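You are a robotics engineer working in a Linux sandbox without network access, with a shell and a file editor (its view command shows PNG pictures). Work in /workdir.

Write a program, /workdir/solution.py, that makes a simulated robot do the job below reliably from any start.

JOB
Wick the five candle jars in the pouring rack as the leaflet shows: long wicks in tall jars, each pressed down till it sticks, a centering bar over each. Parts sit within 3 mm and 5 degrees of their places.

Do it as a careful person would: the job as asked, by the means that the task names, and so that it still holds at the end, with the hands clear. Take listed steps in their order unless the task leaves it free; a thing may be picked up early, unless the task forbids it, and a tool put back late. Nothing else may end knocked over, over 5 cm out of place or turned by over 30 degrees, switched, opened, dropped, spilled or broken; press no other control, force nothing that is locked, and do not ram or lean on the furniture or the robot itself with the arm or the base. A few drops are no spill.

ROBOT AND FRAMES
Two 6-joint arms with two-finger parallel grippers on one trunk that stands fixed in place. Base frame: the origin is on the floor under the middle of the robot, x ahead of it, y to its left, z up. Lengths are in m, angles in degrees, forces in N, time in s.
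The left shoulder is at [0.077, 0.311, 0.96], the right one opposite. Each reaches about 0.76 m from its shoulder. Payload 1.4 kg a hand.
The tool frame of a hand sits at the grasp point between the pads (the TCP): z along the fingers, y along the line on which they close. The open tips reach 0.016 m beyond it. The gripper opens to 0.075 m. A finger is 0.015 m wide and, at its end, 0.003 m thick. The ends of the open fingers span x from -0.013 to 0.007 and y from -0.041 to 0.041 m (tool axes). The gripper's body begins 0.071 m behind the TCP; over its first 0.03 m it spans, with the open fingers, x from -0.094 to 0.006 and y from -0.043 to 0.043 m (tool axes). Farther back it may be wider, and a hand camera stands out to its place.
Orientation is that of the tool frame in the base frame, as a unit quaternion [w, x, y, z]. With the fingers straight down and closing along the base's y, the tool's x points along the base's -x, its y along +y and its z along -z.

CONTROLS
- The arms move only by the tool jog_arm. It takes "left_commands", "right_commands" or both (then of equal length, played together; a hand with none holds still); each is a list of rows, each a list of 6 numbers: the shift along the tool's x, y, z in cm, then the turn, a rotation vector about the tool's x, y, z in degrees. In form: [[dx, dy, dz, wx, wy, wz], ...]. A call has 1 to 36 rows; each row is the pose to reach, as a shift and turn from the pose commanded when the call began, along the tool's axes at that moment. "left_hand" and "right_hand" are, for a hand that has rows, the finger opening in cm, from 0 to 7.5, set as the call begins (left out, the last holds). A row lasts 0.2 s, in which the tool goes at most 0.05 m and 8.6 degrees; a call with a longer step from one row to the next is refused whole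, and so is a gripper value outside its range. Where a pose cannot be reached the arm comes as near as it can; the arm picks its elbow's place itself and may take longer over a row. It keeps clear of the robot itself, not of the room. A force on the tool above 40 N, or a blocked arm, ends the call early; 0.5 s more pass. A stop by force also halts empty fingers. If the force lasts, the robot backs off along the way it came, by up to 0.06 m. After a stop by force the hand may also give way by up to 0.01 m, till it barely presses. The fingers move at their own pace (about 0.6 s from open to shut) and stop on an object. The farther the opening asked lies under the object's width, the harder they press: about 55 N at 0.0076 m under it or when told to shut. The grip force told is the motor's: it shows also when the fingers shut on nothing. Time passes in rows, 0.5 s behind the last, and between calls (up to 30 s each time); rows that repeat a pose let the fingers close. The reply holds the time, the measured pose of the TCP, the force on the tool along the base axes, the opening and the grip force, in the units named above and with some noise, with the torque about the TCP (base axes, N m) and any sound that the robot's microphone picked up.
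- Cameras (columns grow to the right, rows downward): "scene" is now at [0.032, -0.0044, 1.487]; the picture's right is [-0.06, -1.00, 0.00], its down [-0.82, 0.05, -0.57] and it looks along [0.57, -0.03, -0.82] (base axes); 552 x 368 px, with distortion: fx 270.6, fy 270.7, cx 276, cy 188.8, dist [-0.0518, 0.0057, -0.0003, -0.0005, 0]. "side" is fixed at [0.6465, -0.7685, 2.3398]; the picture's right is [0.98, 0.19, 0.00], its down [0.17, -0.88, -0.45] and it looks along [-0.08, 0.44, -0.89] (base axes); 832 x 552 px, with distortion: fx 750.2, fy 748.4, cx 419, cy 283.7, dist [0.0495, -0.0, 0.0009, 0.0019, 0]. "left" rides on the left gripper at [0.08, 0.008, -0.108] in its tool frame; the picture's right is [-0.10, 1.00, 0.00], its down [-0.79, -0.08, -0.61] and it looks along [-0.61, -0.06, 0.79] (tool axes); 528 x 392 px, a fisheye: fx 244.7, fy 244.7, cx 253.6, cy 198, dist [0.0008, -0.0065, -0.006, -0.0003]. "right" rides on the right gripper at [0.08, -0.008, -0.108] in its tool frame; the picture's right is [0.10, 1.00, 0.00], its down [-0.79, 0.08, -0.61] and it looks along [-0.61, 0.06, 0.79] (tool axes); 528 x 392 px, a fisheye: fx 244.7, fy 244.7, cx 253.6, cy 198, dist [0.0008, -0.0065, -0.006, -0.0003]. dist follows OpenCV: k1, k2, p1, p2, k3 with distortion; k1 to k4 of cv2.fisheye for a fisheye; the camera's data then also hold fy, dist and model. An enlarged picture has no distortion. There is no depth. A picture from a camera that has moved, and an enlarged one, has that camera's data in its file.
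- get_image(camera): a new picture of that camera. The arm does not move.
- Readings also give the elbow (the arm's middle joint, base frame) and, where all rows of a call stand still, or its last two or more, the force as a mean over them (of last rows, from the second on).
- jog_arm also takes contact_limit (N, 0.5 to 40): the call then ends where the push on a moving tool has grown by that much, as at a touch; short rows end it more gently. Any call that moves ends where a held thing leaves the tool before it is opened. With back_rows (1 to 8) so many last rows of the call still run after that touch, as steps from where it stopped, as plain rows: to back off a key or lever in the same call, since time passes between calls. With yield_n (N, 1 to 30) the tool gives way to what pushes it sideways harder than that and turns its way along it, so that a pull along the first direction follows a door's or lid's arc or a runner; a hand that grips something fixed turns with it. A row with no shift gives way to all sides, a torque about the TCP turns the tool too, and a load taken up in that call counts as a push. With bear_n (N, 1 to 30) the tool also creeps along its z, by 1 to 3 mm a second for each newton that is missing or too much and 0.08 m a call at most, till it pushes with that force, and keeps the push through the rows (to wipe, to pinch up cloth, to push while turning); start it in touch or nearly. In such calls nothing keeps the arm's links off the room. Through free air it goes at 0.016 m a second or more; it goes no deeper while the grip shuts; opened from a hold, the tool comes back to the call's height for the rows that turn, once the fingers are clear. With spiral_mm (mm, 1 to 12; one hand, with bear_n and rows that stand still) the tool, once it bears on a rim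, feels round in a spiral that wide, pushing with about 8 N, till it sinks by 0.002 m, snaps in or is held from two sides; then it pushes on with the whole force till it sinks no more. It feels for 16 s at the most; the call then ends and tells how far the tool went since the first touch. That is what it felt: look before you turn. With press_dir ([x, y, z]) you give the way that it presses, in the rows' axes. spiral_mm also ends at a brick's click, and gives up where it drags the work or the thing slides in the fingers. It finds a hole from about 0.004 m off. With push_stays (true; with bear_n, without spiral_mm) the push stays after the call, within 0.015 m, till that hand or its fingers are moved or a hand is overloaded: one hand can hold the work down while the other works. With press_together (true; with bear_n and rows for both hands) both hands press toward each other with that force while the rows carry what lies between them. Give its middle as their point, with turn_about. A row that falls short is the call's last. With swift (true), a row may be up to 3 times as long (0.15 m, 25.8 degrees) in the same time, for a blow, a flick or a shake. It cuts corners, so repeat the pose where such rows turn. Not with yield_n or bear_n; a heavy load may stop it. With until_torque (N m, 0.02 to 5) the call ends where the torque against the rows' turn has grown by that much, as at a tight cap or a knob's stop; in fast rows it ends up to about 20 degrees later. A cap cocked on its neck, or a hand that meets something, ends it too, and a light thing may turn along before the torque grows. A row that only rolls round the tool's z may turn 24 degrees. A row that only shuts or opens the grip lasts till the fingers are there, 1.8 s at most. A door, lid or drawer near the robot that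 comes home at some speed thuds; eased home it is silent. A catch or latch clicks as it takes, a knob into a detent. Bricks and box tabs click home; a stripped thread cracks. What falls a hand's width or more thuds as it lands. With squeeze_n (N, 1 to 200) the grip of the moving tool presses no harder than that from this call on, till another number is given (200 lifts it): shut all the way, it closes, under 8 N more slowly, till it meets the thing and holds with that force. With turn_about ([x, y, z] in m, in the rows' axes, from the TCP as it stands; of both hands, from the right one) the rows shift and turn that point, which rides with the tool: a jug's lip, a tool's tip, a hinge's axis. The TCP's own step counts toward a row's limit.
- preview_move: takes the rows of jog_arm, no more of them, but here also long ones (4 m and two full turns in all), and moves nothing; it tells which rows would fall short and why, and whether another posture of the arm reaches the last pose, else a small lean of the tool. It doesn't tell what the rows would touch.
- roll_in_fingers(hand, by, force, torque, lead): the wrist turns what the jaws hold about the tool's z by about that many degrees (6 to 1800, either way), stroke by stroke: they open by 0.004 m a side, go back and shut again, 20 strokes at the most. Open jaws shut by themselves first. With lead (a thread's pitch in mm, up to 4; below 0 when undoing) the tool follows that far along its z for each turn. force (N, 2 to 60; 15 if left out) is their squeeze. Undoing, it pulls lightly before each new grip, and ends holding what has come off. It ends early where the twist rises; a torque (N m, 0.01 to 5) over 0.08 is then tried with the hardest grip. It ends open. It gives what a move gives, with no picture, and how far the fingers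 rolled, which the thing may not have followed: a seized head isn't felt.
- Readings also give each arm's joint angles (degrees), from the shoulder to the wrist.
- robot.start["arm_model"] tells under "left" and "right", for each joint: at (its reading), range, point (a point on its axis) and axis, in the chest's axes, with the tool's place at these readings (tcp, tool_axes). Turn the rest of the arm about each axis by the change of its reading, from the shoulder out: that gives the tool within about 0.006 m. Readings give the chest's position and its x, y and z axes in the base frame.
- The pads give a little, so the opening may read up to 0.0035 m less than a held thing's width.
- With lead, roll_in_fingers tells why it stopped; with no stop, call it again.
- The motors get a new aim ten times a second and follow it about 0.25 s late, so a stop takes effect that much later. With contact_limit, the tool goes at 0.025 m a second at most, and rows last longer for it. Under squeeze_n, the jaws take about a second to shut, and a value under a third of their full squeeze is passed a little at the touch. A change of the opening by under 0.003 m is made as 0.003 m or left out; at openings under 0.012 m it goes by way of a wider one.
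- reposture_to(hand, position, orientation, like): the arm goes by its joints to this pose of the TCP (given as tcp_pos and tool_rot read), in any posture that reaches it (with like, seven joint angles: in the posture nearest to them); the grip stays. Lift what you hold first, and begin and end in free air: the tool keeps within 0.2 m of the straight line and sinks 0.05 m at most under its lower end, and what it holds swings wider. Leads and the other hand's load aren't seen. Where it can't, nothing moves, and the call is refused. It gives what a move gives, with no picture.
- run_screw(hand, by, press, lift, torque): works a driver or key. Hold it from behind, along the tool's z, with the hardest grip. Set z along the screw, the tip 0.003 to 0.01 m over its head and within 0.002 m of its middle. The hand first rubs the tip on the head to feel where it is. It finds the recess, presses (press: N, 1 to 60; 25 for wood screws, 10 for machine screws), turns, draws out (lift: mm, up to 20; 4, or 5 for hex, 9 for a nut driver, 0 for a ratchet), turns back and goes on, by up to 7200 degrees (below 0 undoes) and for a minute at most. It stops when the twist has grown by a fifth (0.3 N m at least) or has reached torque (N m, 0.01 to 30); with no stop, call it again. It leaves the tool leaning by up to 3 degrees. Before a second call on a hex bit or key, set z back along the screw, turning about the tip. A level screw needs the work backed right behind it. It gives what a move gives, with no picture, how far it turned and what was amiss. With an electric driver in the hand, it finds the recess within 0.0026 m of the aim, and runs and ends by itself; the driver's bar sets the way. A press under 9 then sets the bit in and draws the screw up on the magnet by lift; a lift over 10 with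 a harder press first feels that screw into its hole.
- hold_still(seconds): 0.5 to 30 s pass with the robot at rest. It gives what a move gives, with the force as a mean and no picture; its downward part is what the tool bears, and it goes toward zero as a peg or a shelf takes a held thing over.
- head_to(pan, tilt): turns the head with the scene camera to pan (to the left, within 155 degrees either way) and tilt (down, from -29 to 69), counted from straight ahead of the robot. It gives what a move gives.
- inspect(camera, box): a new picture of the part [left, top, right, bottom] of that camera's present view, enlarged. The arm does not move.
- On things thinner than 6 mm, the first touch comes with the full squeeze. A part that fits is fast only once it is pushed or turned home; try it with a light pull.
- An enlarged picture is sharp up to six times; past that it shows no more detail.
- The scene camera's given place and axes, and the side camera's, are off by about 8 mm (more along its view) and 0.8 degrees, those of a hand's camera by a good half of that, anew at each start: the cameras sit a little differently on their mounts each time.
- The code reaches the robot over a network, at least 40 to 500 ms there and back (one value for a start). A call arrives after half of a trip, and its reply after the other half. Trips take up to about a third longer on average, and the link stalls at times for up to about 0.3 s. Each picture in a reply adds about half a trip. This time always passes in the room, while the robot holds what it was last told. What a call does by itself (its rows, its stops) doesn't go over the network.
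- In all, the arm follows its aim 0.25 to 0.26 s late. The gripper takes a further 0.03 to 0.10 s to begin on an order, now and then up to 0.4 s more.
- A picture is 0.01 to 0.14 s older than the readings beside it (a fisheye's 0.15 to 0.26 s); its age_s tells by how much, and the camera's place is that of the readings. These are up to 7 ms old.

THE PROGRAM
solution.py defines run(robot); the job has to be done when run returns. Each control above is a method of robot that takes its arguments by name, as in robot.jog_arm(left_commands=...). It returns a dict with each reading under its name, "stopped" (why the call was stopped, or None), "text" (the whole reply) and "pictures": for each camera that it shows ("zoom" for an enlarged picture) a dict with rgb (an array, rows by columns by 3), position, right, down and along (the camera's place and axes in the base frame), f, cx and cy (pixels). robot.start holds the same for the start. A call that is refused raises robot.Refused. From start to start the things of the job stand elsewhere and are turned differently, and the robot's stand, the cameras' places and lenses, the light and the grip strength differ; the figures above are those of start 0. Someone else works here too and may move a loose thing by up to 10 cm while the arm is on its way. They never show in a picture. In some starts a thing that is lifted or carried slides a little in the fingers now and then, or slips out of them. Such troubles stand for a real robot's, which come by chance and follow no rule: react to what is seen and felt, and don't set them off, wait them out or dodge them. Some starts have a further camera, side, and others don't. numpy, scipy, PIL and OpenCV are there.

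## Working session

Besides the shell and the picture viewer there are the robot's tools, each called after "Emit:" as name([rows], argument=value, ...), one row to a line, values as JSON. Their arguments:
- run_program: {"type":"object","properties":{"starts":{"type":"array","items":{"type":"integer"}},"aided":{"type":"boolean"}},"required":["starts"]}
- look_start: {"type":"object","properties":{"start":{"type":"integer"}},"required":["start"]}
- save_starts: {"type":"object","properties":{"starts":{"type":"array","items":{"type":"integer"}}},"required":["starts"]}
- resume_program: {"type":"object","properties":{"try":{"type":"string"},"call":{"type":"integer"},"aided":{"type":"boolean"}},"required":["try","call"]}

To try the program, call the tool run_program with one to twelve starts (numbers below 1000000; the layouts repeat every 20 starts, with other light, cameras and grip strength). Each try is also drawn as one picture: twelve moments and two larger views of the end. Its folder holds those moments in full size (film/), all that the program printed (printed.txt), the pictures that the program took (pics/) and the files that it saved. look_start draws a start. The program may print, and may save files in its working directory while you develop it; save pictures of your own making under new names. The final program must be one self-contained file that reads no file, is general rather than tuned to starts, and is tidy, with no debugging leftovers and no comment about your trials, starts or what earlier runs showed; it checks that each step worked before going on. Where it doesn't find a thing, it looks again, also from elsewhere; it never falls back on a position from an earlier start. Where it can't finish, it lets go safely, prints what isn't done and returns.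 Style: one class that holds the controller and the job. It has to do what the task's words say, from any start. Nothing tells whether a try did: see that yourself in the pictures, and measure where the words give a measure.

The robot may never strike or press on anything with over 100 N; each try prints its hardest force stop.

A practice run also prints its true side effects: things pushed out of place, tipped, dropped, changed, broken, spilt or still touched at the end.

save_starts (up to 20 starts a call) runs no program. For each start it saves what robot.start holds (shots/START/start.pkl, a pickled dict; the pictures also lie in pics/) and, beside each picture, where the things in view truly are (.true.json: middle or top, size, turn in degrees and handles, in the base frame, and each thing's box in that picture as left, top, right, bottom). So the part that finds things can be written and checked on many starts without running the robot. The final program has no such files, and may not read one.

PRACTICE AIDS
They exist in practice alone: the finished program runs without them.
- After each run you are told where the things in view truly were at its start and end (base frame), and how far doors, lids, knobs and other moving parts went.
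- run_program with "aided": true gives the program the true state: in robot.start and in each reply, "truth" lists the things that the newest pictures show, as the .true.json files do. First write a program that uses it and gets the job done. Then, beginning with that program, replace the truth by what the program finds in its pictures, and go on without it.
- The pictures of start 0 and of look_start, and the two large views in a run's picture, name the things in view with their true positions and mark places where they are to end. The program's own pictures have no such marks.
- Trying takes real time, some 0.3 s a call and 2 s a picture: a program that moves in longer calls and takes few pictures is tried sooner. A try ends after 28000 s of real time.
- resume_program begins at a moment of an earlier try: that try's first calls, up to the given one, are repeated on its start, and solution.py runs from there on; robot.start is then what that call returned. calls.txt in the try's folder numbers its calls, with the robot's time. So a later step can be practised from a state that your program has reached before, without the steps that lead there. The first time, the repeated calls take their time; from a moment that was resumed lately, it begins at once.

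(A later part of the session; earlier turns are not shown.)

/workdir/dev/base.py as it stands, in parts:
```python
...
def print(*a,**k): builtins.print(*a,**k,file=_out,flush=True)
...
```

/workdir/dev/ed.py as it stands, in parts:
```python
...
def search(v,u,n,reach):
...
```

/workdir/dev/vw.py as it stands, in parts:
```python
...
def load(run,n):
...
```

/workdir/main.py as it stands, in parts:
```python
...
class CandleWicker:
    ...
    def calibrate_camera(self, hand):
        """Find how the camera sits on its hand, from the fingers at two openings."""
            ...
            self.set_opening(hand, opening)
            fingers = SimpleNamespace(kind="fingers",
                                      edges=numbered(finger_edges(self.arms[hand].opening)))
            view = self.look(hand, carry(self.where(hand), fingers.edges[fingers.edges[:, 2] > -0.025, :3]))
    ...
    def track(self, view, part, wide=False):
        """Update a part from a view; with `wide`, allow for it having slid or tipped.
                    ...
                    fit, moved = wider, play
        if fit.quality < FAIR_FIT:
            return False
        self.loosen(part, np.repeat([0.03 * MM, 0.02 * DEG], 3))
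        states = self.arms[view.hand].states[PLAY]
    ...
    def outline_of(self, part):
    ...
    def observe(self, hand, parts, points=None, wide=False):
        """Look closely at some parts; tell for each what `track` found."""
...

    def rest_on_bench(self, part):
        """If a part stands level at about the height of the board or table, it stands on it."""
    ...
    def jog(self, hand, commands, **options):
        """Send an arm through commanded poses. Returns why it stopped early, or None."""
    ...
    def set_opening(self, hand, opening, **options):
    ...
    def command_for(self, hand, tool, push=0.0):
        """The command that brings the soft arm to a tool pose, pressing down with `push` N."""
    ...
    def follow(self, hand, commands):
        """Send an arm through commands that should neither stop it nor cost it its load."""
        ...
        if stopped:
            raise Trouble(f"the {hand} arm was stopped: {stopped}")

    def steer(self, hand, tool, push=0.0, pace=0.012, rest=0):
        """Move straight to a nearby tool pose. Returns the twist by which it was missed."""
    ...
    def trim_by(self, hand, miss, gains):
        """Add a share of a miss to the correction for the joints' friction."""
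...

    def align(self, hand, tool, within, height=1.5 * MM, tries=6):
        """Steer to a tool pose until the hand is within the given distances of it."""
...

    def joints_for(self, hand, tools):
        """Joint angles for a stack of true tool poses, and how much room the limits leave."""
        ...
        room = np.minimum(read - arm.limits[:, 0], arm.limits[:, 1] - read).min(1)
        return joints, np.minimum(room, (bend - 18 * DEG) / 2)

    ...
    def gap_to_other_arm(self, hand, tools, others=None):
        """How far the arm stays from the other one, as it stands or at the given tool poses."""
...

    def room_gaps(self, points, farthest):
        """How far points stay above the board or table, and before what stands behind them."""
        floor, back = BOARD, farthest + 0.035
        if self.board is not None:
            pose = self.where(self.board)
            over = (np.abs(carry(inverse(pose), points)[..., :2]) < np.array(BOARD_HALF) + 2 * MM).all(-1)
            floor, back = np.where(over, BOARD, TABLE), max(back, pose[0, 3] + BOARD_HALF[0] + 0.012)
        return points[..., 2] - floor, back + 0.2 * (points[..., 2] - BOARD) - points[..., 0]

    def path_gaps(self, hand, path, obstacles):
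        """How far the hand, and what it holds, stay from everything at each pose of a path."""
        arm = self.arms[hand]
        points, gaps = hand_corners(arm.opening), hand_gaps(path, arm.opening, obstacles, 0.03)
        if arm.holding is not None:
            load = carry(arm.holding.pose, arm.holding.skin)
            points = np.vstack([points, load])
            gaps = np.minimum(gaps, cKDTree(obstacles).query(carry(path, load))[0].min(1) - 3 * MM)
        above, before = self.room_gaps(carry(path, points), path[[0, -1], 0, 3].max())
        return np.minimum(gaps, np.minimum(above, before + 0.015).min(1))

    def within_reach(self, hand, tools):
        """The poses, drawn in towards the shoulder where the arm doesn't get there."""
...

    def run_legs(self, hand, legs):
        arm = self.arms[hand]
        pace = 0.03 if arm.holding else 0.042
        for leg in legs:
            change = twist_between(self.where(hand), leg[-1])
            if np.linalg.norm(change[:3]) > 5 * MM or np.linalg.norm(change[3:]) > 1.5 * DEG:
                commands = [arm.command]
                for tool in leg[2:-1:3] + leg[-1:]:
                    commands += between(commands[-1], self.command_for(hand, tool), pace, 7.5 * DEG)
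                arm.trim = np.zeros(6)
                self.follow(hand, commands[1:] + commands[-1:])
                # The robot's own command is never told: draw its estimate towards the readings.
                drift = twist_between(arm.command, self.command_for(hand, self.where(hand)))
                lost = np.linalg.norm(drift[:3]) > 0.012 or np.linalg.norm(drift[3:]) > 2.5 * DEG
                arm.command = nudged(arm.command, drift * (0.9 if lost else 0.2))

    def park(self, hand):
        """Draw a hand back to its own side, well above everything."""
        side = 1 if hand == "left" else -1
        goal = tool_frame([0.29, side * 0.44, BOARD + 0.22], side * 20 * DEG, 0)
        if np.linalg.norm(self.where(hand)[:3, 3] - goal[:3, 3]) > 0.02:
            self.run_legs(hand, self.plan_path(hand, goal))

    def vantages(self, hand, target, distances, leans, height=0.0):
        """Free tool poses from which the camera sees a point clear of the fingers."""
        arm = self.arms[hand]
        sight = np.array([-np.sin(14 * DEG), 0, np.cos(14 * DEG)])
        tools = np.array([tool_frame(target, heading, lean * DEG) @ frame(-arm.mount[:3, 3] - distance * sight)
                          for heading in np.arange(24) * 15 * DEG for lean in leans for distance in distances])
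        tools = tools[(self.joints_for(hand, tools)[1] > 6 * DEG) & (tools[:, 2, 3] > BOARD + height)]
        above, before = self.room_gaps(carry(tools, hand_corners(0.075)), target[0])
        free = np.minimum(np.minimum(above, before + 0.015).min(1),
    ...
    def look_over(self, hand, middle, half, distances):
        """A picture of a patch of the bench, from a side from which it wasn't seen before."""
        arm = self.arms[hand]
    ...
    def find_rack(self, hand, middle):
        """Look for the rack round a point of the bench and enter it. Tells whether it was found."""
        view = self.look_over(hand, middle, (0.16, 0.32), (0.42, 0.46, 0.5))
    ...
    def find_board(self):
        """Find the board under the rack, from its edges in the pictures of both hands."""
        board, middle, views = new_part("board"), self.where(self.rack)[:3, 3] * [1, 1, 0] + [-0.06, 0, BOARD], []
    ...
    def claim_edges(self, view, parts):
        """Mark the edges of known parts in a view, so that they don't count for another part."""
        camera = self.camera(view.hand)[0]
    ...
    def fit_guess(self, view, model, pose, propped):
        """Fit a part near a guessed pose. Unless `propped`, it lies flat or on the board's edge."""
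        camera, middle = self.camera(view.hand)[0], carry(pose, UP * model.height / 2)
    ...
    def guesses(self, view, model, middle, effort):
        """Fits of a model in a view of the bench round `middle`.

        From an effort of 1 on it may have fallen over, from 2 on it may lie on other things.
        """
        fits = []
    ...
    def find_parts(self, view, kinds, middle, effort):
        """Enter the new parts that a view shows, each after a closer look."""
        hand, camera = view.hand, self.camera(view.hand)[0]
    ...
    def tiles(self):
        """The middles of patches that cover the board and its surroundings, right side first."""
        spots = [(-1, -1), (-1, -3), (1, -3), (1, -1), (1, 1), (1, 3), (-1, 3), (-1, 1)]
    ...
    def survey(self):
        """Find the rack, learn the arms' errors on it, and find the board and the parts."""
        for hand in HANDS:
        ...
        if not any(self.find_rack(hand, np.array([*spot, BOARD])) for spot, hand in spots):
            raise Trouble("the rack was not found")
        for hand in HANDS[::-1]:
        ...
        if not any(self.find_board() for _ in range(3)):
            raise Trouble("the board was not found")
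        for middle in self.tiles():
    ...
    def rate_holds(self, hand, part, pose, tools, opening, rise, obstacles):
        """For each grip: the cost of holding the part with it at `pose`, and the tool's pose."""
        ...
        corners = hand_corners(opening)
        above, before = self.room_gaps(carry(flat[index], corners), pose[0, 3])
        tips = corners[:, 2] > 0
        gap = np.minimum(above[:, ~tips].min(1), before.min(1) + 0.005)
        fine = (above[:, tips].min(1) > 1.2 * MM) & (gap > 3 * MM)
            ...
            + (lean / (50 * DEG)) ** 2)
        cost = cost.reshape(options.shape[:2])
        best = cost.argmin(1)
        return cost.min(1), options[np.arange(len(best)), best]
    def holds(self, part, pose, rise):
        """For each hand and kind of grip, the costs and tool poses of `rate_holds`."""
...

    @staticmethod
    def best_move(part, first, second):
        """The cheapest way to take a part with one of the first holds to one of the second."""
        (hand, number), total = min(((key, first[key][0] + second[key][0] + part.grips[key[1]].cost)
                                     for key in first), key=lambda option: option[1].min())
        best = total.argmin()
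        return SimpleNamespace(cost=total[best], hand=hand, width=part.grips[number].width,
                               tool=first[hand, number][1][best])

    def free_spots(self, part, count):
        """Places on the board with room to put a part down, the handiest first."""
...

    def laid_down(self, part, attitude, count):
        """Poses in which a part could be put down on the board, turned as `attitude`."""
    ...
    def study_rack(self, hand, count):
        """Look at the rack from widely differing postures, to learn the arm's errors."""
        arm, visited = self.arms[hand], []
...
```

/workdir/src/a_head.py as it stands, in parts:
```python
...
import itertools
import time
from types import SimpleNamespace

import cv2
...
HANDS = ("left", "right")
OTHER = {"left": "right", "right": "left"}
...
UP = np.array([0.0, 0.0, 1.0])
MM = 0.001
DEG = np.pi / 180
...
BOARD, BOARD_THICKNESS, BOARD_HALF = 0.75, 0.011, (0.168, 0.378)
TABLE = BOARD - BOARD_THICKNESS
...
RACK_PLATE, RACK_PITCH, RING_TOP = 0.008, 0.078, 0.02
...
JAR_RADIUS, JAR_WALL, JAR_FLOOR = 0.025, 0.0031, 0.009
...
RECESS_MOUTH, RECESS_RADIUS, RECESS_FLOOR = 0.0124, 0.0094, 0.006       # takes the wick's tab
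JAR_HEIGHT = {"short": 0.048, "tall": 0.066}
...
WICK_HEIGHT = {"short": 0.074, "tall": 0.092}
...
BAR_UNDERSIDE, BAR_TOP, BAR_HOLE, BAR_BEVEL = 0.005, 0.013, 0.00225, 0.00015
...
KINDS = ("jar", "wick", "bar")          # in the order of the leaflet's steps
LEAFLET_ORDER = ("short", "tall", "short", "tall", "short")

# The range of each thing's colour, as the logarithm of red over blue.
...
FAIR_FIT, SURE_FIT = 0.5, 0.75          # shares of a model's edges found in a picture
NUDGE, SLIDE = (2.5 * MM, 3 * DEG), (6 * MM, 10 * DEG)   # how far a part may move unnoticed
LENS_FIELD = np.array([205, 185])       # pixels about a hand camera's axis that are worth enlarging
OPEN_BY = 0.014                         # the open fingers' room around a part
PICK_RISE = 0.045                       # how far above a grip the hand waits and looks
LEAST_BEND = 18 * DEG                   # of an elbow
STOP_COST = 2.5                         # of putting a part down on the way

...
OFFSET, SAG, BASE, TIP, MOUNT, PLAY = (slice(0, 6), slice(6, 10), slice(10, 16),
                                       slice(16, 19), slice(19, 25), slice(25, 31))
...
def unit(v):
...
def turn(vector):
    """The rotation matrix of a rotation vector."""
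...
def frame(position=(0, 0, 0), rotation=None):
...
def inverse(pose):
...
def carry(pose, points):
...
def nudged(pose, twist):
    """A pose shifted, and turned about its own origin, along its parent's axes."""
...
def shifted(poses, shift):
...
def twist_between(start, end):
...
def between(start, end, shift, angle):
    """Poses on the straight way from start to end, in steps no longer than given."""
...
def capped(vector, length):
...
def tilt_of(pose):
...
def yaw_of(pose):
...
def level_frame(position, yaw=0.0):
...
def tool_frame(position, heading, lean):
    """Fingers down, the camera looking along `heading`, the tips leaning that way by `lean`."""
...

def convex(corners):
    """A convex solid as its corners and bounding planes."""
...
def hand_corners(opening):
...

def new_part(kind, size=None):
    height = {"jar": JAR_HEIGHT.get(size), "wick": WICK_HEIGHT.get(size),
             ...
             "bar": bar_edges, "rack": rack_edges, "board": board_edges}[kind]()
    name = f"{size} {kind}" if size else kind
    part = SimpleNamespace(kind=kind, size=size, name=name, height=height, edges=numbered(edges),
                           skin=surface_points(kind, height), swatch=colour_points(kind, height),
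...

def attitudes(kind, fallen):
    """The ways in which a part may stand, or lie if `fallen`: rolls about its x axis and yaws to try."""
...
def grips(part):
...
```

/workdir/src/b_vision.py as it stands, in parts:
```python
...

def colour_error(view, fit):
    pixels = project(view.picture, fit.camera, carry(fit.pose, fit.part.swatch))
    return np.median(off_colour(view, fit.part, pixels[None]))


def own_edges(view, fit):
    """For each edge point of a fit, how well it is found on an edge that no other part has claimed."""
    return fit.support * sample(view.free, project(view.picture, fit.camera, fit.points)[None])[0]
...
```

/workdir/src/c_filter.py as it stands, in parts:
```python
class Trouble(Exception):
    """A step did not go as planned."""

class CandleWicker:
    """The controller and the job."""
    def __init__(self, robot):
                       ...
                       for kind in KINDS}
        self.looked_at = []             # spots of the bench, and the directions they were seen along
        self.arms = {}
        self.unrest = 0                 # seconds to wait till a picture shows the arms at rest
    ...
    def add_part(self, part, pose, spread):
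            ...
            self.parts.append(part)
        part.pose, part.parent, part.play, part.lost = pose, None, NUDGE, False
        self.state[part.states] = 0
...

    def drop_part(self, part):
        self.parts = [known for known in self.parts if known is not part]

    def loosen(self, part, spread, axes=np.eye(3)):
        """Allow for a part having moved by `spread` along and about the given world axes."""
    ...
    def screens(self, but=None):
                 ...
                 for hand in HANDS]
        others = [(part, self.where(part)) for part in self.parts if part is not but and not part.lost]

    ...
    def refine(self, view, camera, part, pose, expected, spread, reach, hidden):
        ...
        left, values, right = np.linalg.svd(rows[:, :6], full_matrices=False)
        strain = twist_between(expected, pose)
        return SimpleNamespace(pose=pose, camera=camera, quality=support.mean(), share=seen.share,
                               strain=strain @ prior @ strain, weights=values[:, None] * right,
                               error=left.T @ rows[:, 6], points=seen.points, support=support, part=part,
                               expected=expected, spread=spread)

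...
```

```bash
cd /workdir && grep -v "^{" runs/013_start12/out.txt | sed -E "s/(left|right) hand would fall short: row 1 \(row 1: (the arm would meet the )?//; s/every row is in reach/OK/; s/short by ([0-9.]+) m and ([0-9.]+) degrees.*/\1 \2/; s/robot's //; s/room //; s/\([^)]*\) //" | awk '/^==/{print "";print;next}{printf "%s | ",$0}' | cut -c1-1500; python3 -c "
import pickle;s=pickle.load(open('/workdir/shots/12/start.pkl','rb'));print([k for k in s]);print(s['arm_model']['left'])"
```

```text
== left (0.21, 0.3, 0.785)
-135 -40 6 body; 0.065 38.0 | -135 -20 2 body; 0.064 38.0 | -90 -40 32 body; 0.026 11.0 | -90 -20 22 body; 0.029 11.0 | -90 0 15 body; 0.03 11.0 | -90 20 15 body; 0.032 13.0 | -45 -40 35 OK | -45 -20 36 OK | -45 0 21 OK | -45 20 9 body; 0.023 5.0 | -45 40 1 body; 0.044 11.0 | -45 60 5 body; 0.072 22.0 | 0 -40 29 OK | 0 -20 41 OK | 0 0 23 OK | 0 20 6 body; 0.083 7.0 | 45 -40 35 OK | 45 -20 36 OK | 45 0 21 OK | 45 20 9 body; 0.021 4.0 | 45 40 1 body; 0.044 11.0 | 45 60 5 body; 0.072 22.0 | 90 -40 32 body; 0.026 11.0 | 90 -20 21 body; 0.029 11.0 | 90 0 15 body; 0.03 11.0 | 90 20 15 body; 0.032 13.0 | 135 -40 6 body; 0.064 38.0 | 135 -20 2 body; 0.064 38.0 | 
== left (0.21, 0.19, 0.785)
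-135 -40 33 body; 0.062 38.0 | -135 -20 24 body; 0.061 38.0 | -135 0 21 body; 0.043 27.0 | -135 20 14 body; 0.03 18.0 | -90 -40 33 body; 0.026 11.0 | -90 -20 42 body; 0.027 11.0 | -90 0 28 body; 0.028 11.0 | -90 20 17 body; 0.031 13.0 | -90 40 11 body; 0.035 15.0 | -90 60 13 body; 0.042 20.0 | -45 -40 23 OK | -45 -20 42 OK | -45 0 31 OK | -45 20 13 body; 0.021 5.0 | 0 -40 27 OK | 0 -20 45 OK | 0 0 30 OK | 0 20 15 body; 0.018 2.0 | 0 40 2 body; 0.053 10.0 | 45 -40 43 OK | 45 -20 32 OK | 45 0 24 OK | 45 20 21 body; 0.02 4.0 | 45 40 10 body; 0.042 11.0 | 90 -40 14 body; 0.025 11.0 | 90 -20 11 body; 0.027 11.0 | 90 0 4 body; 0.028 11.0 | 180 -40 0 body; 0.091 75.0 | 180 -20 1 body; 0.072 58.0 | 
== left (0.24, 0.05, 0.8)
-135 -40 32 other arm; 0.151 81.0 | -135 -20 41 other arm; 0.13 68.0 | -135 0 44 body; 0.023 12.0 | -135 20 35 OK | -135 40 22 OK | -135 60 2 OK | -90 -40 4 other arm; 0.132 49.0 | -90 -20 27 other arm; 0.113 40.0 | -90 0 41 other arm; 0.078 28.0 | -90 20 44 OK | -90 40 28 OK | -90 60 15 OK | -45 -20 23 other arm; 0.076 14.0 | -45 0 40 other arm; 0.051 9.0 | -45 20 42 OK | -45 40 21 body; 0.037 8.0 | -45 60 5 body; 0.07 20.0 | 0 -40 13 OK | 0 -20 33 OK | 0 0 42 OK | 0 20 46 OK | 0 40 36 body; 0.037 6.0 | 0 60 30 body; 0.07 17.0 | 45 -40 43 OK | 45 -20 38 OK | 45 0 27 OK | 45 20 15 OK | 45 40 0 body; 0.037 8.0 | 180 -40 16 other arm; 0.157 110.0 | 180 -20 9 body; 0.067 47.0 | 
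== right (0.24, 0.05, 0.8)
-45 -40 32 OK | -45 -20 24 OK | -45 0 17 OK | -45 20 7 OK | 0 -40 0 OK | 0 -20 21 OK | 0 0 30 OK | 0 20 36 OK | 0 40 41 body; 0.034 6.0 | 0 60 29 body; 0.064 17.0 | 45 -20 3 other arm; 0.045 9.0 | 45 0 26 OK | 45 20 39 OK | 45 40 43 body; 0.033 8.0 | 45 60 26 body; 0.065 20.0 | 90 -20 6 other arm; 0.093 36.0 | 90 0 26 OK | 90 20 39 OK | 90 40 45 OK | 90 60 29 OK | 135 -40 11 other arm; 0.133 79.0 | 135 -20 25 other arm; 0.096 56.0 | 135 0 31 body; 0.022 12.0 | 135 20 35 OK | 135 40 37 OK | 135 60 27 OK | 180 -40 20 body; 0.086 66.0 | 180 -20 14 body; 0.061 47.0 | 180 0 7 body; 0.02 15.0 | 
== right (0.22, -0.27, 0.76)
-90 -40 29 body; 0.015 5.0 | -90 -20 18 body; 0.019 6.0 | -90 0 14 body; 0.021 6.0 | -90 20 11 body; 0.024 8.0 | -45 -40 41 OK | -45 -20 35 OK | -45 0 21 OK | -45 20 10 body; 0.038 6.0 | -45 40 6 body; 0.076 16.0 | -45 60 4 body; 0.105 27.0 | 0 -40 31 OK | 0 -20 43 OK | 0 0 24 OK | 0 20 6 body; 0.041 3.0 | 45 -40 35 OK | 45 -20 40 OK | 45 0 23 OK | 45 20 7 body; 0.038 6.0 | 90 -40 40 body; 0.017 5.0 | 90 -20 27 body; 0.019 6.0 | 90 0 18 body; 0.021 6.0 | 90 20 14 body; 0.025 8.0 | 90 40 9 body; 0.029 9.0 | 135 -40 14 body; 0.078 36.0 | 135 -20 7 body; 0.078 36.0 | 135 0 8 body; 0.067 31.0 | 
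== left (0.3, -0.1, 0.82)
-135 -20 7 other arm; 0.228 87.0 | -135 0 15 other arm; 0.2 76.0 | -135 20 20 other arm; 0.165 63.0 | -135 40 23 other arm; 0.13 51.0 | -135 60 23 other arm; 0.064 26.0 | -90 0 8 other arm; 0.194 49.0 | -90 20 26 other arm; 0.154 39.0 | -90 40 38 other arm; 0.106 29.0 | -90 60 47 other arm; 0.045 13.0 | -45 0 6 other arm; 0.183 24.0 | -45 20 27 other arm; 0.152 20.0 | -45 40 40 other arm; 0.117 20.0 | -45 60 43 OK | 0 0 12 other arm; 0.17 0.0 | 0 20 23 other arm; 0.158 8.0 | 0 40 30 other arm; 0.15 17.0 | 0 60 32 other arm; 0.093 15.0 | 45 -40 23 other arm; 0.056 9.0 | 45 -20 23 other arm; 0.104 14.0 | 45 0 19 other arm; 0.153 19.0 | 45 20 11 other arm; 0.168 23.0 | 180 -40 10 other arm; 0.25 126.0 | 180 -20 7 other arm; 0.228 115.0 | 180 0 2 joint 6 at its end (1 is at the shoulder); 0.192 97.0 | 
== left (0.3, 0.1, 0.95)
-135 -40 16 other arm; 0.055 60.0 | -135 -20 19 OK | -135 0 19 OK | -135 20 14 OK | -135 40 5 OK | -90 -20 2 other arm; 0.02 14.0 | -90 0 17 OK | -90 20 31 OK | -90 40 44 OK | -90 60 33 OK | -45 0 16 OK | -45 20 39 OK | -45 40 43 OK | -45 60 23 OK | 0 0 17 OK | 0 20 34 OK | 0 40 46 OK | 0 60 35 OK | 45 -40 8 OK | 45 -20 15 OK | 45 0 18 OK | 45 20 18 OK | 45 40 14 OK | 90 -40 10 OK | 90 -20 4 OK | 
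['stopped', 'text', 'clock', 'left_tcp_pos', 'left_tool_rot', 'left_contact_force', 'left_wrist_torque', 'left_width', 'left_finger_force', 'left_joint angles', 'left_elbow', 'right_tcp_pos', 'right_tool_rot', 'right_contact_force', 'right_wrist_torque', 'right_width', 'right_finger_force', 'right_joint angles', 'right_elbow', 'chest position', 'chest axes', 'head pan, tilt', 'pictures', 'arm_model']
{'at': [14.2, 10.57, 0.0, 95.58, 73.76, 90.19, 14.16], 'range': [[-148.0, 173.0], [-88.0, 118.0], [0.0, 0.0], [2.0, 175.0], [-88.0, 88.0], [2.0, 178.0], [-118.0, 118.0]], 'point': [[0.06, 0.3, -0.0409], [0.0794, 0.2951, 0.0], [0.0794, 0.2951, 0.0], [0.1263, 0.2832, 0.2595], [0.3706, 0.2214, 0.249], [0.4091, 0.2117, 0.1751], [0.3708, 0.2214, 0.1397]], 'axis': [[0.0, 0.0, -1.0], [0.2454, 0.9694, 0.0], [0.0, 0.0, 0.0], [0.2454, 0.9694, 0.0], [0.2454, 0.9694, 0.0], [0.9694, -0.2454, 0.0016], [-0.0023, -0.0029, 1.0]], 'slides': [False, False, False, False, False, False, False], 'tcp': [0.3272, 0.2219, 0.0086], 'tool_axes': [[-1.0, 0.0008, -0.0023], [0.0008, 1.0, 0.0029], [0.0023, 0.0029, -1.0]]}
```

View /workdir/runs/013_start12/film.png

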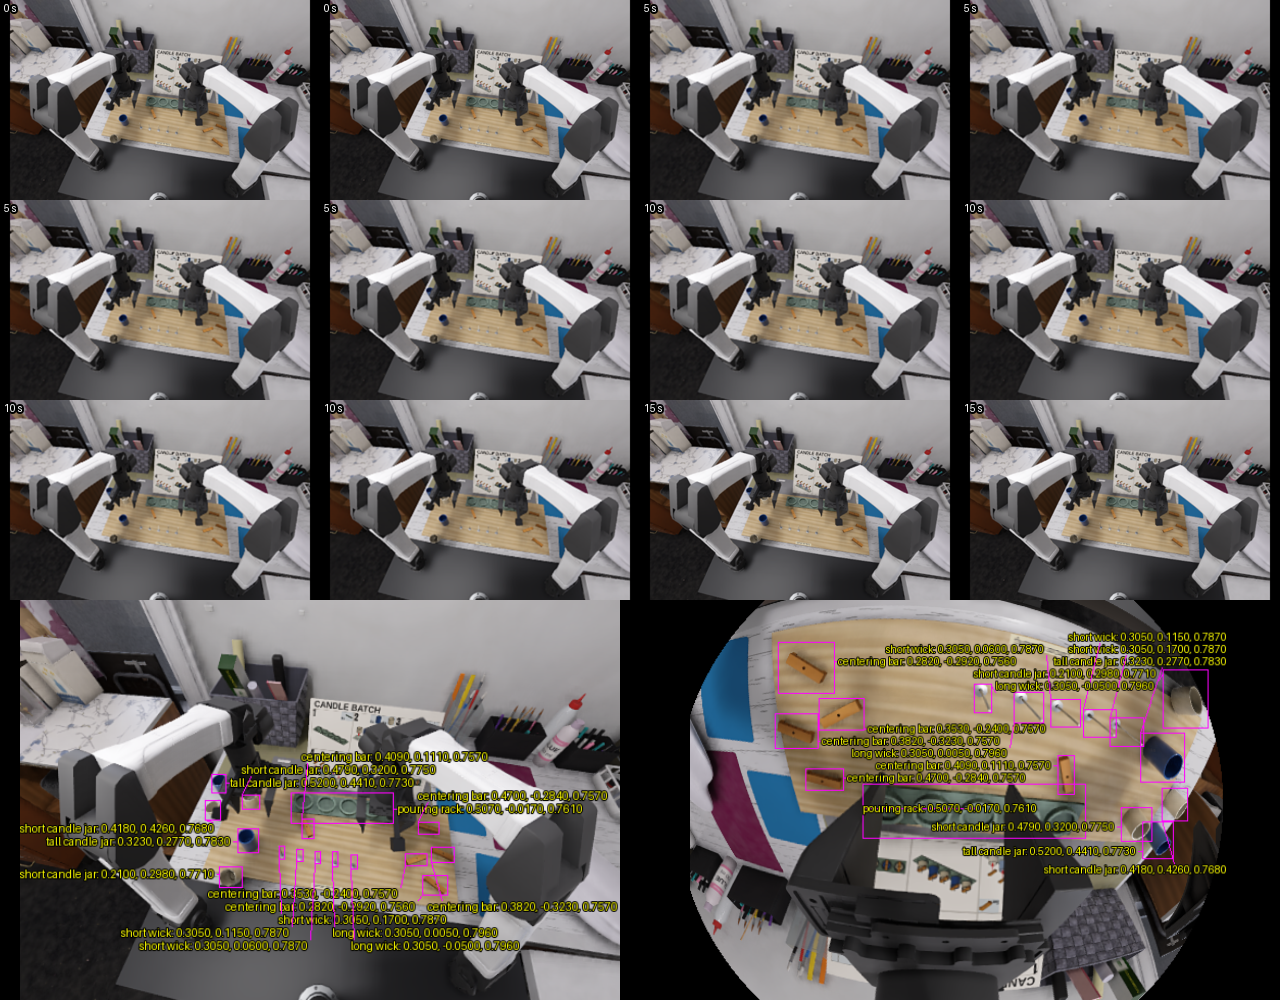

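```bash
cd /workdir && export OMP_NUM_THREADS=1; cat > dev/t14.py <<'EOF'
from t1 import *
import re
st=pickle.load(open('shots/12/start.pkl','rb'));w=CandleWicker(SimpleNamespace(start=st));D=[]
for l in open('runs/013_start12/out.txt'):
    if l.startswith('=='):hand=l.split()[1];P=eval(l.split(' ',2)[2]);continue
    if l.startswith('{'):continue
    hd,lean=map(int,l.split()[:2]);T=tool_frame(P,hd*DEG,lean*DEG);S=w.arms[hand].command
    if 'in reach' in l:D.append((1,T,hand,P,hd,lean))
    elif 'body' in l:
        d=float(re.search(r'short by ([0-9.]+)',l)[1]);tw=twist_between(S,T);D.append((0,nudged(S,tw*(1-d/np.linalg.norm(tw[:3]))),hand,P,hd,lean))
C=hand_corners(.075)
for top in(.76,.8,.84,.88,.92,1):
    x=np.array([np.maximum(carry(T,C)[:,0]-.15,carry(T,C)[:,2]-top).min() for _,T,*_ in D])*1000;ok=np.array([d[0] for d in D])==1
    print(top,'boundary',np.percentile(x[~ok],[0,10,50,90,100]),'ok',np.sort(x[ok])[:6])
for ok,T,hand,P,hd,lean in D:
    if not ok:
        p=carry(T,C);print(hand[0],P,hd,lean,(T[:3,3]*1000).round(),'minx',round(p[:,0].min()*1000),'at z',round(p[p[:,0].argmin(),2]*1000),'dir',T[0,:3].round(2))
EOF
python3 dev/t14.py
```

```text
0.76 boundary [22.92 31.33 52.74 83.82 99.81] ok [20.7  20.7  20.7  20.7  23.43 23.43]
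0.8 boundary [15.69 21.74 33.57 47.9  88.61] ok [14.91 19.   19.   19.   19.   20.7 ]
0.84 boundary [ 3.61  5.98 15.42 21.49 80.38] ok [12.98 12.98 12.98 12.98 14.91 17.72]
0.88 boundary [-33.47 -31.6   11.69  15.45  44.74] ok [-22.28 -22.28 -20.17 -20.17 -20.17 -20.17]
0.92 boundary [-58.51 -45.59  10.21  15.43  16.29] ok [-43.81 -43.81 -36.   -35.   -35.   -30.51]
1 boundary [-73.26 -57.26   9.23  15.43  16.29] ok [-55.44 -55.44 -46.   -46.   -36.34 -36.  ]
l (0.21, 0.3, 0.785) -135 -40 [243. 278. 837.] minx 144 at z 1010 dir [0.02 0.97 0.23]
l (0.21, 0.3, 0.785) -135 -20 [242. 278. 836.] minx 163 at z 875 dir [0.11 0.99 0.12]
l (0.21, 0.3, 0.785) -90 -40 [223. 291. 806.] minx 165 at z 845 dir [-0.17  0.98 -0.06]
l (0.21, 0.3, 0.785) -90 -20 [225. 290. 808.] minx 165 at z 877 dir [-0.19  0.98 -0.03]
l (0.21, 0.3, 0.785) -90 0 [225. 290. 809.] minx 164 at z 882 dir [-0.2   0.98  0.  ]
l (0.21, 0.3, 0.785) -90 20 [226. 289. 810.] minx 162 at z 880 dir [-0.21  0.98  0.03]
l (0.21, 0.3, 0.785) -45 20 [222. 292. 803.] minx 100 at z 898 dir [-0.72  0.65  0.23]
l (0.21, 0.3, 0.785) -45 40 [232. 285. 820.] minx 91 at z 877 dir [-0.69  0.6   0.41]
l (0.21, 0.3, 0.785) -45 60 [246. 276. 842.] minx 91 at z 1053 dir [-0.67  0.52  0.53]
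l (0.21, 0.3, 0.785) 0 20 [252. 272. 851.] minx 119 at z 958 dir [-0.97 -0.    0.22]
l (0.21, 0.3, 0.785) 45 20 [221. 293. 802.] minx 99 at z 896 dir [-0.72 -0.66  0.23]
l (0.21, 0.3, 0.785) 45 40 [232. 285. 820.] minx 91 at z 877 dir [-0.69 -0.6   0.41]
l (0.21, 0.3, 0.785) 45 60 [246. 276. 842.] minx 91 at z 1053 dir [-0.67 -0.52  0.53]
l (0.21, 0.3, 0.785) 90 -40 [223. 291. 806.] minx 165 at z 845 dir [-0.17 -0.98 -0.06]
l (0.21, 0.3, 0.785) 90 -20 [225. 290. 808.] minx 165 at z 877 dir [-0.19 -0.98 -0.03]
l (0.21, 0.3, 0.785) 90 0 [225. 290. 809.] minx 164 at z 882 dir [-0.2  -0.98 -0.  ]
l (0.21, 0.3, 0.785) 90 20 [226. 289. 810.] minx 162 at z 880 dir [-0.21 -0.98  0.03]
l (0.21, 0.3, 0.785) 135 -40 [242. 278. 836.] minx 142 at z 1010 dir [ 0.03 -0.97  0.23]
l (0.21, 0.3, 0.785) 135 -20 [242. 278. 836.] minx 163 at z 876 dir [ 0.11 -0.99  0.12]
l (0.21, 0.19, 0.785) -135 -40 [243. 199. 837.] minx 144 at z 1011 dir [0.02 0.97 0.23]
l (0.21, 0.19, 0.785) -135 -20 [242. 199. 836.] minx 163 at z 875 dir [0.11 0.99 0.12]
l (0.21, 0.19, 0.785) -135 0 [233. 196. 821.] minx 145 at z 894 dir [0.32 0.95 0.  ]
l (0.21, 0.19, 0.785) -135 20 [226. 194. 810.] minx 145 at z 887 dir [ 0.41  0.89 -0.18]
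l (0.21, 0.19, 0.785) -90 -40 [224. 194. 807.] minx 166 at z 846 dir [-0.18  0.98 -0.06]
l (0.21, 0.19, 0.785) -90 -20 [224. 194. 808.] minx 165 at z 877 dir [-0.19  0.98 -0.03]
l (0.21, 0.19, 0.785) -90 0 [225. 194. 808.] minx 163 at z 881 dir [-0.2   0.98  0.  ]
l (0.21, 0.19, 0.785) -90 20 [226. 195. 811.] minx 163 at z 881 dir [-0.22  0.98  0.03]
l (0.21, 0.19, 0.785) -90 40 [229. 195. 814.] minx 162 at z 875 dir [-0.24  0.97  0.08]
l (0.21, 0.19, 0.785) -90 60 [232. 196. 820.] minx 162 at z 870 dir [-0.28  0.95  0.13]
l (0.21, 0.19, 0.785) -45 20 [221. 193. 803.] minx 100 at z 897 dir [-0.72  0.65  0.23]
l (0.21, 0.19, 0.785) 0 20 [220. 193. 800.] minx 77 at z 894 dir [-0.95 -0.    0.32]
l (0.21, 0.19, 0.785) 0 40 [238. 198. 829.] minx 79 at z 891 dir [-0.86 -0.    0.51]
l (0.21, 0.19, 0.785) 45 20 [221. 193. 802.] minx 99 at z 896 dir [-0.72 -0.66  0.23]
l (0.21, 0.19, 0.785) 45 40 [232. 196. 820.] minx 91 at z 877 dir [-0.69 -0.6   0.41]
l (0.21, 0.19, 0.785) 90 -40 [223. 194. 806.] minx 166 at z 845 dir [-0.17 -0.98 -0.06]
l (0.21, 0.19, 0.785) 90 -20 [224. 194. 808.] minx 165 at z 877 dir [-0.19 -0.98 -0.03]
l (0.21, 0.19, 0.785) 90 0 [225. 194. 808.] minx 163 at z 881 dir [-0.2  -0.98 -0.  ]
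l (0.21, 0.19, 0.785) 180 -40 [258. 203. 861.] minx 104 at z 1040 dir [0.12 0.9  0.41]
l (0.21, 0.19, 0.785) 180 -20 [248. 201. 845.] minx 103 at z 1073 dir [0.47 0.84 0.26]
l (0.24, 0.05, 0.8) -135 0 [248.  65. 815.] minx 145 at z 888 dir [0.54 0.84 0.  ]
l (0.24, 0.05, 0.8) -45 40 [253.  75. 824.] minx 112 at z 876 dir [-0.66  0.62  0.42]
l (0.24, 0.05, 0.8) -45 60 [264.  97. 846.] minx 102 at z 1050 dir [-0.63  0.54  0.55]
l (0.24, 0.05, 0.8) 0 40 [253.  75. 824.] minx 90 at z 875 dir [-0.83 -0.    0.56]
l (0.24, 0.05, 0.8) 0 60 [264.  97. 846.] minx 85 at z 1048 dir [-0.72 -0.    0.69]
l (0.24, 0.05, 0.8) 45 40 [253.  75. 824.] minx 113 at z 876 dir [-0.66 -0.62  0.42]
l (0.24, 0.05, 0.8) 180 -20 [263.  95. 844.] minx 100 at z 1069 dir [0.63 0.72 0.29]
r (0.24, 0.05, 0.8) 0 40 [252.  30. 825.] minx 89 at z 876 dir [-0.83 -0.    0.56]
r (0.24, 0.05, 0.8) 0 60 [262.  12. 846.] minx 84 at z 1049 dir [-0.73 -0.    0.69]
r (0.24, 0.05, 0.8) 45 40 [251.  30. 824.] minx 112 at z 875 dir [-0.65 -0.63  0.42]
r (0.24, 0.05, 0.8) 45 60 [263.  11. 847.] minx 103 at z 1052 dir [-0.64 -0.54  0.54]
r (0.24, 0.05, 0.8) 135 0 [248.  37. 816.] minx 146 at z 889 dir [ 0.53 -0.85 -0.  ]
r (0.24, 0.05, 0.8) 180 -40 [270.  -1. 862.] minx 96 at z 1035 dir [ 0.24 -0.86  0.45]
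r (0.24, 0.05, 0.8) 180 -20 [261.  14. 844.] minx 99 at z 1069 dir [ 0.63 -0.72  0.28]
r (0.24, 0.05, 0.8) 180 0 [247.  38. 815.] minx 140 at z 888 dir [ 0.96 -0.27 -0.  ]
r (0.22, -0.27, 0.76) -90 -40 [ 225. -261.  771.] minx 165 at z 830 dir [-0.08  1.   -0.03]
r (0.22, -0.27, 0.76) -90 -20 [ 227. -258.  773.] minx 166 at z 843 dir [-0.1   0.99 -0.02]
r (0.22, -0.27, 0.76) -90 0 [ 227. -257.  775.] minx 165 at z 848 dir [-0.11  0.99  0.  ]
r (0.22, -0.27, 0.76) -90 20 [ 228. -255.  777.] minx 165 at z 846 dir [-0.13  0.99  0.02]
r (0.22, -0.27, 0.76) -45 20 [ 233. -247.  787.] minx 111 at z 883 dir [-0.74  0.63  0.22]
r (0.22, -0.27, 0.76) -45 40 [ 246. -223.  814.] minx 104 at z 878 dir [-0.74  0.55  0.39]
r (0.22, -0.27, 0.76) -45 60 [ 256. -205.  834.] minx 102 at z 874 dir [-0.71  0.48  0.51]
r (0.22, -0.27, 0.76) 0 20 [ 234. -245.  789.] minx 93 at z 886 dir [-0.96 -0.    0.3 ]
r (0.22, -0.27, 0.76) 45 20 [ 233. -247.  787.] minx 111 at z 883 dir [-0.74 -0.63  0.22]
r (0.22, -0.27, 0.76) 90 -40 [ 226. -260.  772.] minx 166 at z 831 dir [-0.09 -1.   -0.03]
r (0.22, -0.27, 0.76) 90 -20 [ 227. -258.  773.] minx 166 at z 843 dir [-0.1  -0.99 -0.02]
r (0.22, -0.27, 0.76) 90 0 [ 227. -257.  775.] minx 165 at z 848 dir [-0.11 -0.99 -0.  ]
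r (0.22, -0.27, 0.76) 90 20 [ 229. -255.  778.] minx 165 at z 846 dir [-0.13 -0.99  0.02]
r (0.22, -0.27, 0.76) 90 40 [ 230. -252.  781.] minx 165 at z 839 dir [-0.15 -0.99  0.05]
r (0.22, -0.27, 0.76) 135 -40 [ 247. -222.  815.] minx 142 at z 988 dir [ 0.06 -0.97  0.24]
r (0.22, -0.27, 0.76) 135 -20 [ 247. -222.  815.] minx 164 at z 855 dir [ 0.14 -0.98  0.13]
r (0.22, -0.27, 0.76) 135 0 [ 243. -229.  808.] minx 160 at z 881 dir [ 0.25 -0.97 -0.  ]
```

```bash
cd /workdir && export OMP_NUM_THREADS=1; cat > dev/edit.py <<'EOF'
def sub(p,a,b,n=1):
    p='/workdir/src/'+p;s=open(p).read();assert s.count(a)==n,(p,a,s.count(a));open(p,'w').write(s.replace(a,b))
def span(p,a,b,new):
    p='/workdir/src/'+p;s=open(p).read();assert s.count(a)==1,(p,a,s.count(a));i=s.index(a);j=s.index(b,i+1) if b else len(s);open(p,'w').write(s[:i]+new+s[j:])
EOF
grep -h "TEXT" runs/011_start11/out.txt | sort | uniq -c | sort -rn | head; python3 - <<'EOF'
import sys;sys.path[:0]=['dev']
from edit import *
sub('a_head.py','import time\n','import time\nfrom collections import Counter\n')
sub('a_head.py','''LEAFLET_ORDER = ("short", "tall", "short", "tall", "short")
''','''LEAFLET_ORDER = ("short", "tall", "short", "tall", "short")     # of the jars along the rack
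STATION_ORDER = (0, 2, 4, 1, 3)         # low jars first: that leaves the hand most room
STAND_FRONT, STAND_TOP, SHOULDER_RADIUS = 0.168, 0.83, 0.06     # the robot's own body
''')
sub('a_head.py','''STOP_COST = 2.5 ''','''PRESS_FORCES = np.arange(4, 33, 4)      # N, raised till a wick sticks
PATIENCE = 7                            # failed tries at one step of the job
STOP_COST = 2.5 ''')
sub('a_head.py','''def convex(corners):''','''def way_out(tool):
    """The direction nearest to up in which open fingers slide off what lies between them."""
    return unit(UP - tool[:3, 1] * tool[2, 1])


def extent(twist):
    """How far a twist shifts, and how far it turns."""
    return np.linalg.norm(twist.reshape(2, 3), axis=1)


def convex(corners):''')
sub('a_head.py','''    name = f"{size} {kind}" if size else kind
    part = SimpleNamespace''','''    name = name_of(kind, size)
    part = SimpleNamespace''')
sub('a_head.py','''def new_part(kind, size=None):''','''def name_of(kind, size):
    return f"{size} {kind}" if kind in ("jar", "wick") else kind


def new_part(kind, size=None):''')
span('b_vision.py','def colour_error(view, fit):','def own_edges','''def colour_error(view, fit):
    if len(fit.swatch) < 3:
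        return 0.0
    return np.median(off_colour(view, fit.part, project(view.picture, fit.camera, fit.swatch)[None]))


''')
span('c_filter.py','class Trouble(Exception):','class CandleWicker','')
span('c_filter.py','        self.looked_at = [] ','        self.arms = {}','''        self.wanted = Counter(name_of(kind, size) for kind in KINDS for size in LEAFLET_ORDER)
        self.looked_at = []             # spots of the bench, and the directions they were seen along
        self.leads = []                 # where missing parts were last
        self.doubted = None             # a station at which something may have gone wrong
        self.attempt = None             # the hand and tool pose of the present step
        self.mishaps = []               # those of the steps that failed
        self.failures = Counter()
''')
sub('c_filter.py','part.pose, part.parent, part.play, part.lost = pose, None, NUDGE, False','part.pose, part.parent, part.play = pose, None, NUDGE')
span('c_filter.py','    def drop_part(self, part):','    def loosen','')
sub('c_filter.py','if part is not but and not part.lost]','if part is not but]')
sub('c_filter.py','''        strain = twist_between(expected, pose)
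''','''        strain, swatch = twist_between(expected, pose), carry(pose, part.swatch)
        if hidden is not None:
            swatch = swatch[in_picture(view.picture, project(view.picture, camera, swatch))
                            & ~hidden(camera[:3, 3], swatch)]
''')
sub('c_filter.py','expected=expected, spread=spread)','expected=expected, spread=spread, swatch=swatch)')
sub('d_track.py','''SimpleNamespace(kind="fingers",
''','''SimpleNamespace(kind="fingers", swatch=np.zeros((0, 3)),
''')
sub('d_track.py','''        if fit.quality < FAIR_FIT:
            return False
        self.loosen''','''        if fit.quality < FAIR_FIT or (part.parent is None and part.grips and colour_error(view, fit) > 0.15):
            return False
        self.loosen''')
sub('d_track.py','''    def rest_on_bench(self, part):''','''    def check_length(self, hand, wick):
        """Look closely whether a wick is a short or a long one, and correct it."""
        view = self.look(hand, np.vstack([carry(self.where(wick), model.skin) for model in self.models["wick"]]))
        fits = [self.fit_known(view, wick, model, slack=(MM, DEG)) for model in self.models["wick"]]
        if all(fits):
            best = max(fits, key=lambda fit: evidence(view, fit) + 3 * (fit.part.size == wick.size))
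            vars(wick).update(vars(best.part))
        return view

    def rest_on_bench(self, part):''')

# ---- moving
span('e_move.py','    def align(self','    def joints_for','''    def align(self, hand, tool, within, height):
        """Steer to a tool pose until the hand is within the given distances of it."""
        for _ in range(6):
            miss = self.steer(hand, tool)
            aside, off, askew = np.linalg.norm(miss[:2]), abs(miss[2]), np.linalg.norm(miss[3:])
            if aside < within and off < height and askew < 0.8 * DEG:
                break
            self.trim_by(hand, miss, np.repeat([0.8 if aside > 1.5 * MM else 0.5,
                                                0.7 * (off > 0.7 * height),
                                                0.6 * (askew > 0.5 * DEG)], [2, 1, 3]))
        if max(aside, off) > 4 * MM:
            raise RuntimeError(f"the {hand} hand doesn't get to its place")

    def check_grip(self, hand):
        arm = self.arms[hand]
        part = arm.holding
        if part is not None and arm.opening < max(arm.held_width - 4 * MM, 0.6 * MM):
            self.attach(part, None)
            arm.holding, self.fallen = None, part
            raise RuntimeError(f"the {part.name} slipped out of the {hand} hand")

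''')
sub('c_filter.py','''        self.doubted = None ''','''        self.fallen = None              # a part that has just slipped out of a hand
        self.doubted = None ''')
sub('e_move.py','(bend - 18 * DEG) / 2','(bend - LEAST_BEND) / 2')
span('e_move.py','    def room_gaps(','    def path_gaps','''    def room_gaps(self, points, farthest):
        """How far points stay above the bench, and from what stands behind it and the robot's body.

        Nothing is taken to stand close behind `farthest`, the x of a place that is known to be free.
        """
        floor, back = BOARD, 0.57 if self.rack is None else self.where(self.rack)[0, 3] + 0.07
        if self.board is not None:
            pose = self.where(self.board)
            over = (np.abs(carry(inverse(pose), points)[..., :2]) < np.array(BOARD_HALF) + 2 * MM).all(-1)
            floor, back = np.where(over, BOARD, TABLE), pose[0, 3] + BOARD_HALF[0] + 0.02
        (x, y, z), shoulder = np.moveaxis(points, -1, 0), self.arms["left"].points[0]
        return z - floor, np.min([max(back, farthest + 0.043) + 0.2 * (z - BOARD) - x,
                                  np.maximum(x - STAND_FRONT, z - STAND_TOP),
                                  np.hypot(x - shoulder[0], np.abs(y) - shoulder[1]) - SHOULDER_RADIUS], axis=0)

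''')
sub('e_move.py','''        above, before = self.room_gaps(carry(path, points), path[[0, -1], 0, 3].max())
        return np.minimum(gaps, np.minimum(above, before + 0.015).min(1))
''','''        above, around = self.room_gaps(carry(path, points), path[[0, -1], 0, 3].max() + 0.007)
        return np.minimum(gaps, np.minimum(above, around).min(1))
''')
span('e_move.py','    def within_reach(','    def run_legs','''    def tool_at(self, hand, joints):
        arm = self.arms[hand]
        return shifted(forward(arm, joints)[0], self.state[arm.states[BASE]][:3])

    def within_reach(self, hand, tools):
        """The poses, changed where need be so that no joint comes to its end."""
        arm = self.arms[hand]
        low, high = (arm.limits + [2 * DEG, -2 * DEG]).T + self.state[arm.states[OFFSET]]
        return np.array([tool if room > 2 * DEG else self.tool_at(hand, np.clip(joints, low, high))
                         for tool, joints, room in zip(tools, *self.joints_for(hand, tools))])

    def plan_path(self, hand, goal):
        """The lowest free way to a tool pose, as legs up, across and down; None if there is none."""
        start, obstacles = self.where(hand), self.obstacles()
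        ends = np.array([start, goal])
        joints = self.joints_for(hand, ends)[0]
        count = int(max(np.abs(joints[1] - joints[0]).max() / (2 * DEG),
                        np.linalg.norm(goal[:3, 3] - start[:3, 3]) / 0.008)) + 2
        sweep = np.array([start] + [self.tool_at(hand, angles) for angles in np.linspace(*joints, count)[1:-1]] + [goal])
        end_gaps = np.minimum(self.path_gaps(hand, ends, obstacles) - 1.5 * MM, 0.016)
        best = (-0.008, None)
        for height in np.arange(0, 0.22, 0.015) + min(start[2, 3], goal[2, 3]):
            across = sweep.copy()
            across[:, 2, 3] = np.maximum(np.linspace(start[2, 3], goal[2, 3], count), height)
            moved = np.abs(across - sweep)[:, 2, 3] > MM
            if moved.any():
                across[moved] = self.within_reach(hand, across[moved])
            legs = [between(start, across[0], 0.008, 2 * DEG), list(across),
                    between(across[-1], goal, 0.008, 2 * DEG)]
            path = np.array(sum(legs, []))
            away = np.linalg.norm((path[:, None, :3, 3] - ends[:, :3, 3])[..., :2], axis=2)
            away += 0.2 * np.linalg.norm(path[:, None, :3, :3] - ends[:, :3, :3], axis=(2, 3))
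            wanted = np.minimum((end_gaps + 0.4 * away).min(1), 0.016)
            spare = (self.path_gaps(hand, path, obstacles) - wanted).min()
            best = max(best, (spare, legs), key=lambda option: option[0])
            if spare >= 0:
                break
        return best[1]

    def travel(self, hand, goal, make_way=True):
        """Go to a tool pose by a free way; the other arm makes room if need be."""
        legs = self.plan_path(hand, goal)
        if legs is None:
            raise RuntimeError(f"there is no free way for the {hand} hand")
        poses = sum(legs, [])[::3] + [goal, shifted(goal, -UP * PICK_RISE)]
        if make_way and self.gap_to_other_arm(hand, poses).min() < 0.02:
            self.park(OTHER[hand])
        self.run_legs(hand, legs)

    def travel_to_best(self, hand, tools, scores):
        """Go to the best of some tool poses that has a free way to it. Returns its index, or None."""
        for index in np.argsort(-scores)[:8]:
            if self.plan_path(hand, tools[index]):
                self.travel(hand, tools[index])
                return index
        return None

''')
span('e_move.py','    def run_legs(','    def vantages','''    def run_legs(self, hand, legs):
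        arm = self.arms[hand]
        pace = 0.03 if arm.holding else 0.042
        for leg in legs:
            if any(extent(twist_between(self.where(hand), leg[-1])) > (5 * MM, 1.5 * DEG)):
                commands = [arm.command]
                for tool in leg[2:-1:3] + leg[-1:]:
                    commands += between(commands[-1], self.command_for(hand, tool), pace, 7.5 * DEG)
                arm.trim = np.zeros(6)
                self.follow(hand, commands[1:] + commands[-1:])
                # The robot's own command is never told: draw its estimate towards the readings.
                drift = twist_between(arm.command, self.command_for(hand, self.where(hand)))
                arm.command = nudged(arm.command, 0.25 * np.r_[capped(drift[:3], 0.01), capped(drift[3:], 1.5 * DEG)])

    def back_off(self, hand):
        """Raise open fingers from whatever lies between them."""
        tool = self.where(hand)
        if tool[2, 3] < BOARD + 0.15:
            self.steer(hand, self.within_reach(hand, shifted(tool[None], PICK_RISE * way_out(tool)))[0])

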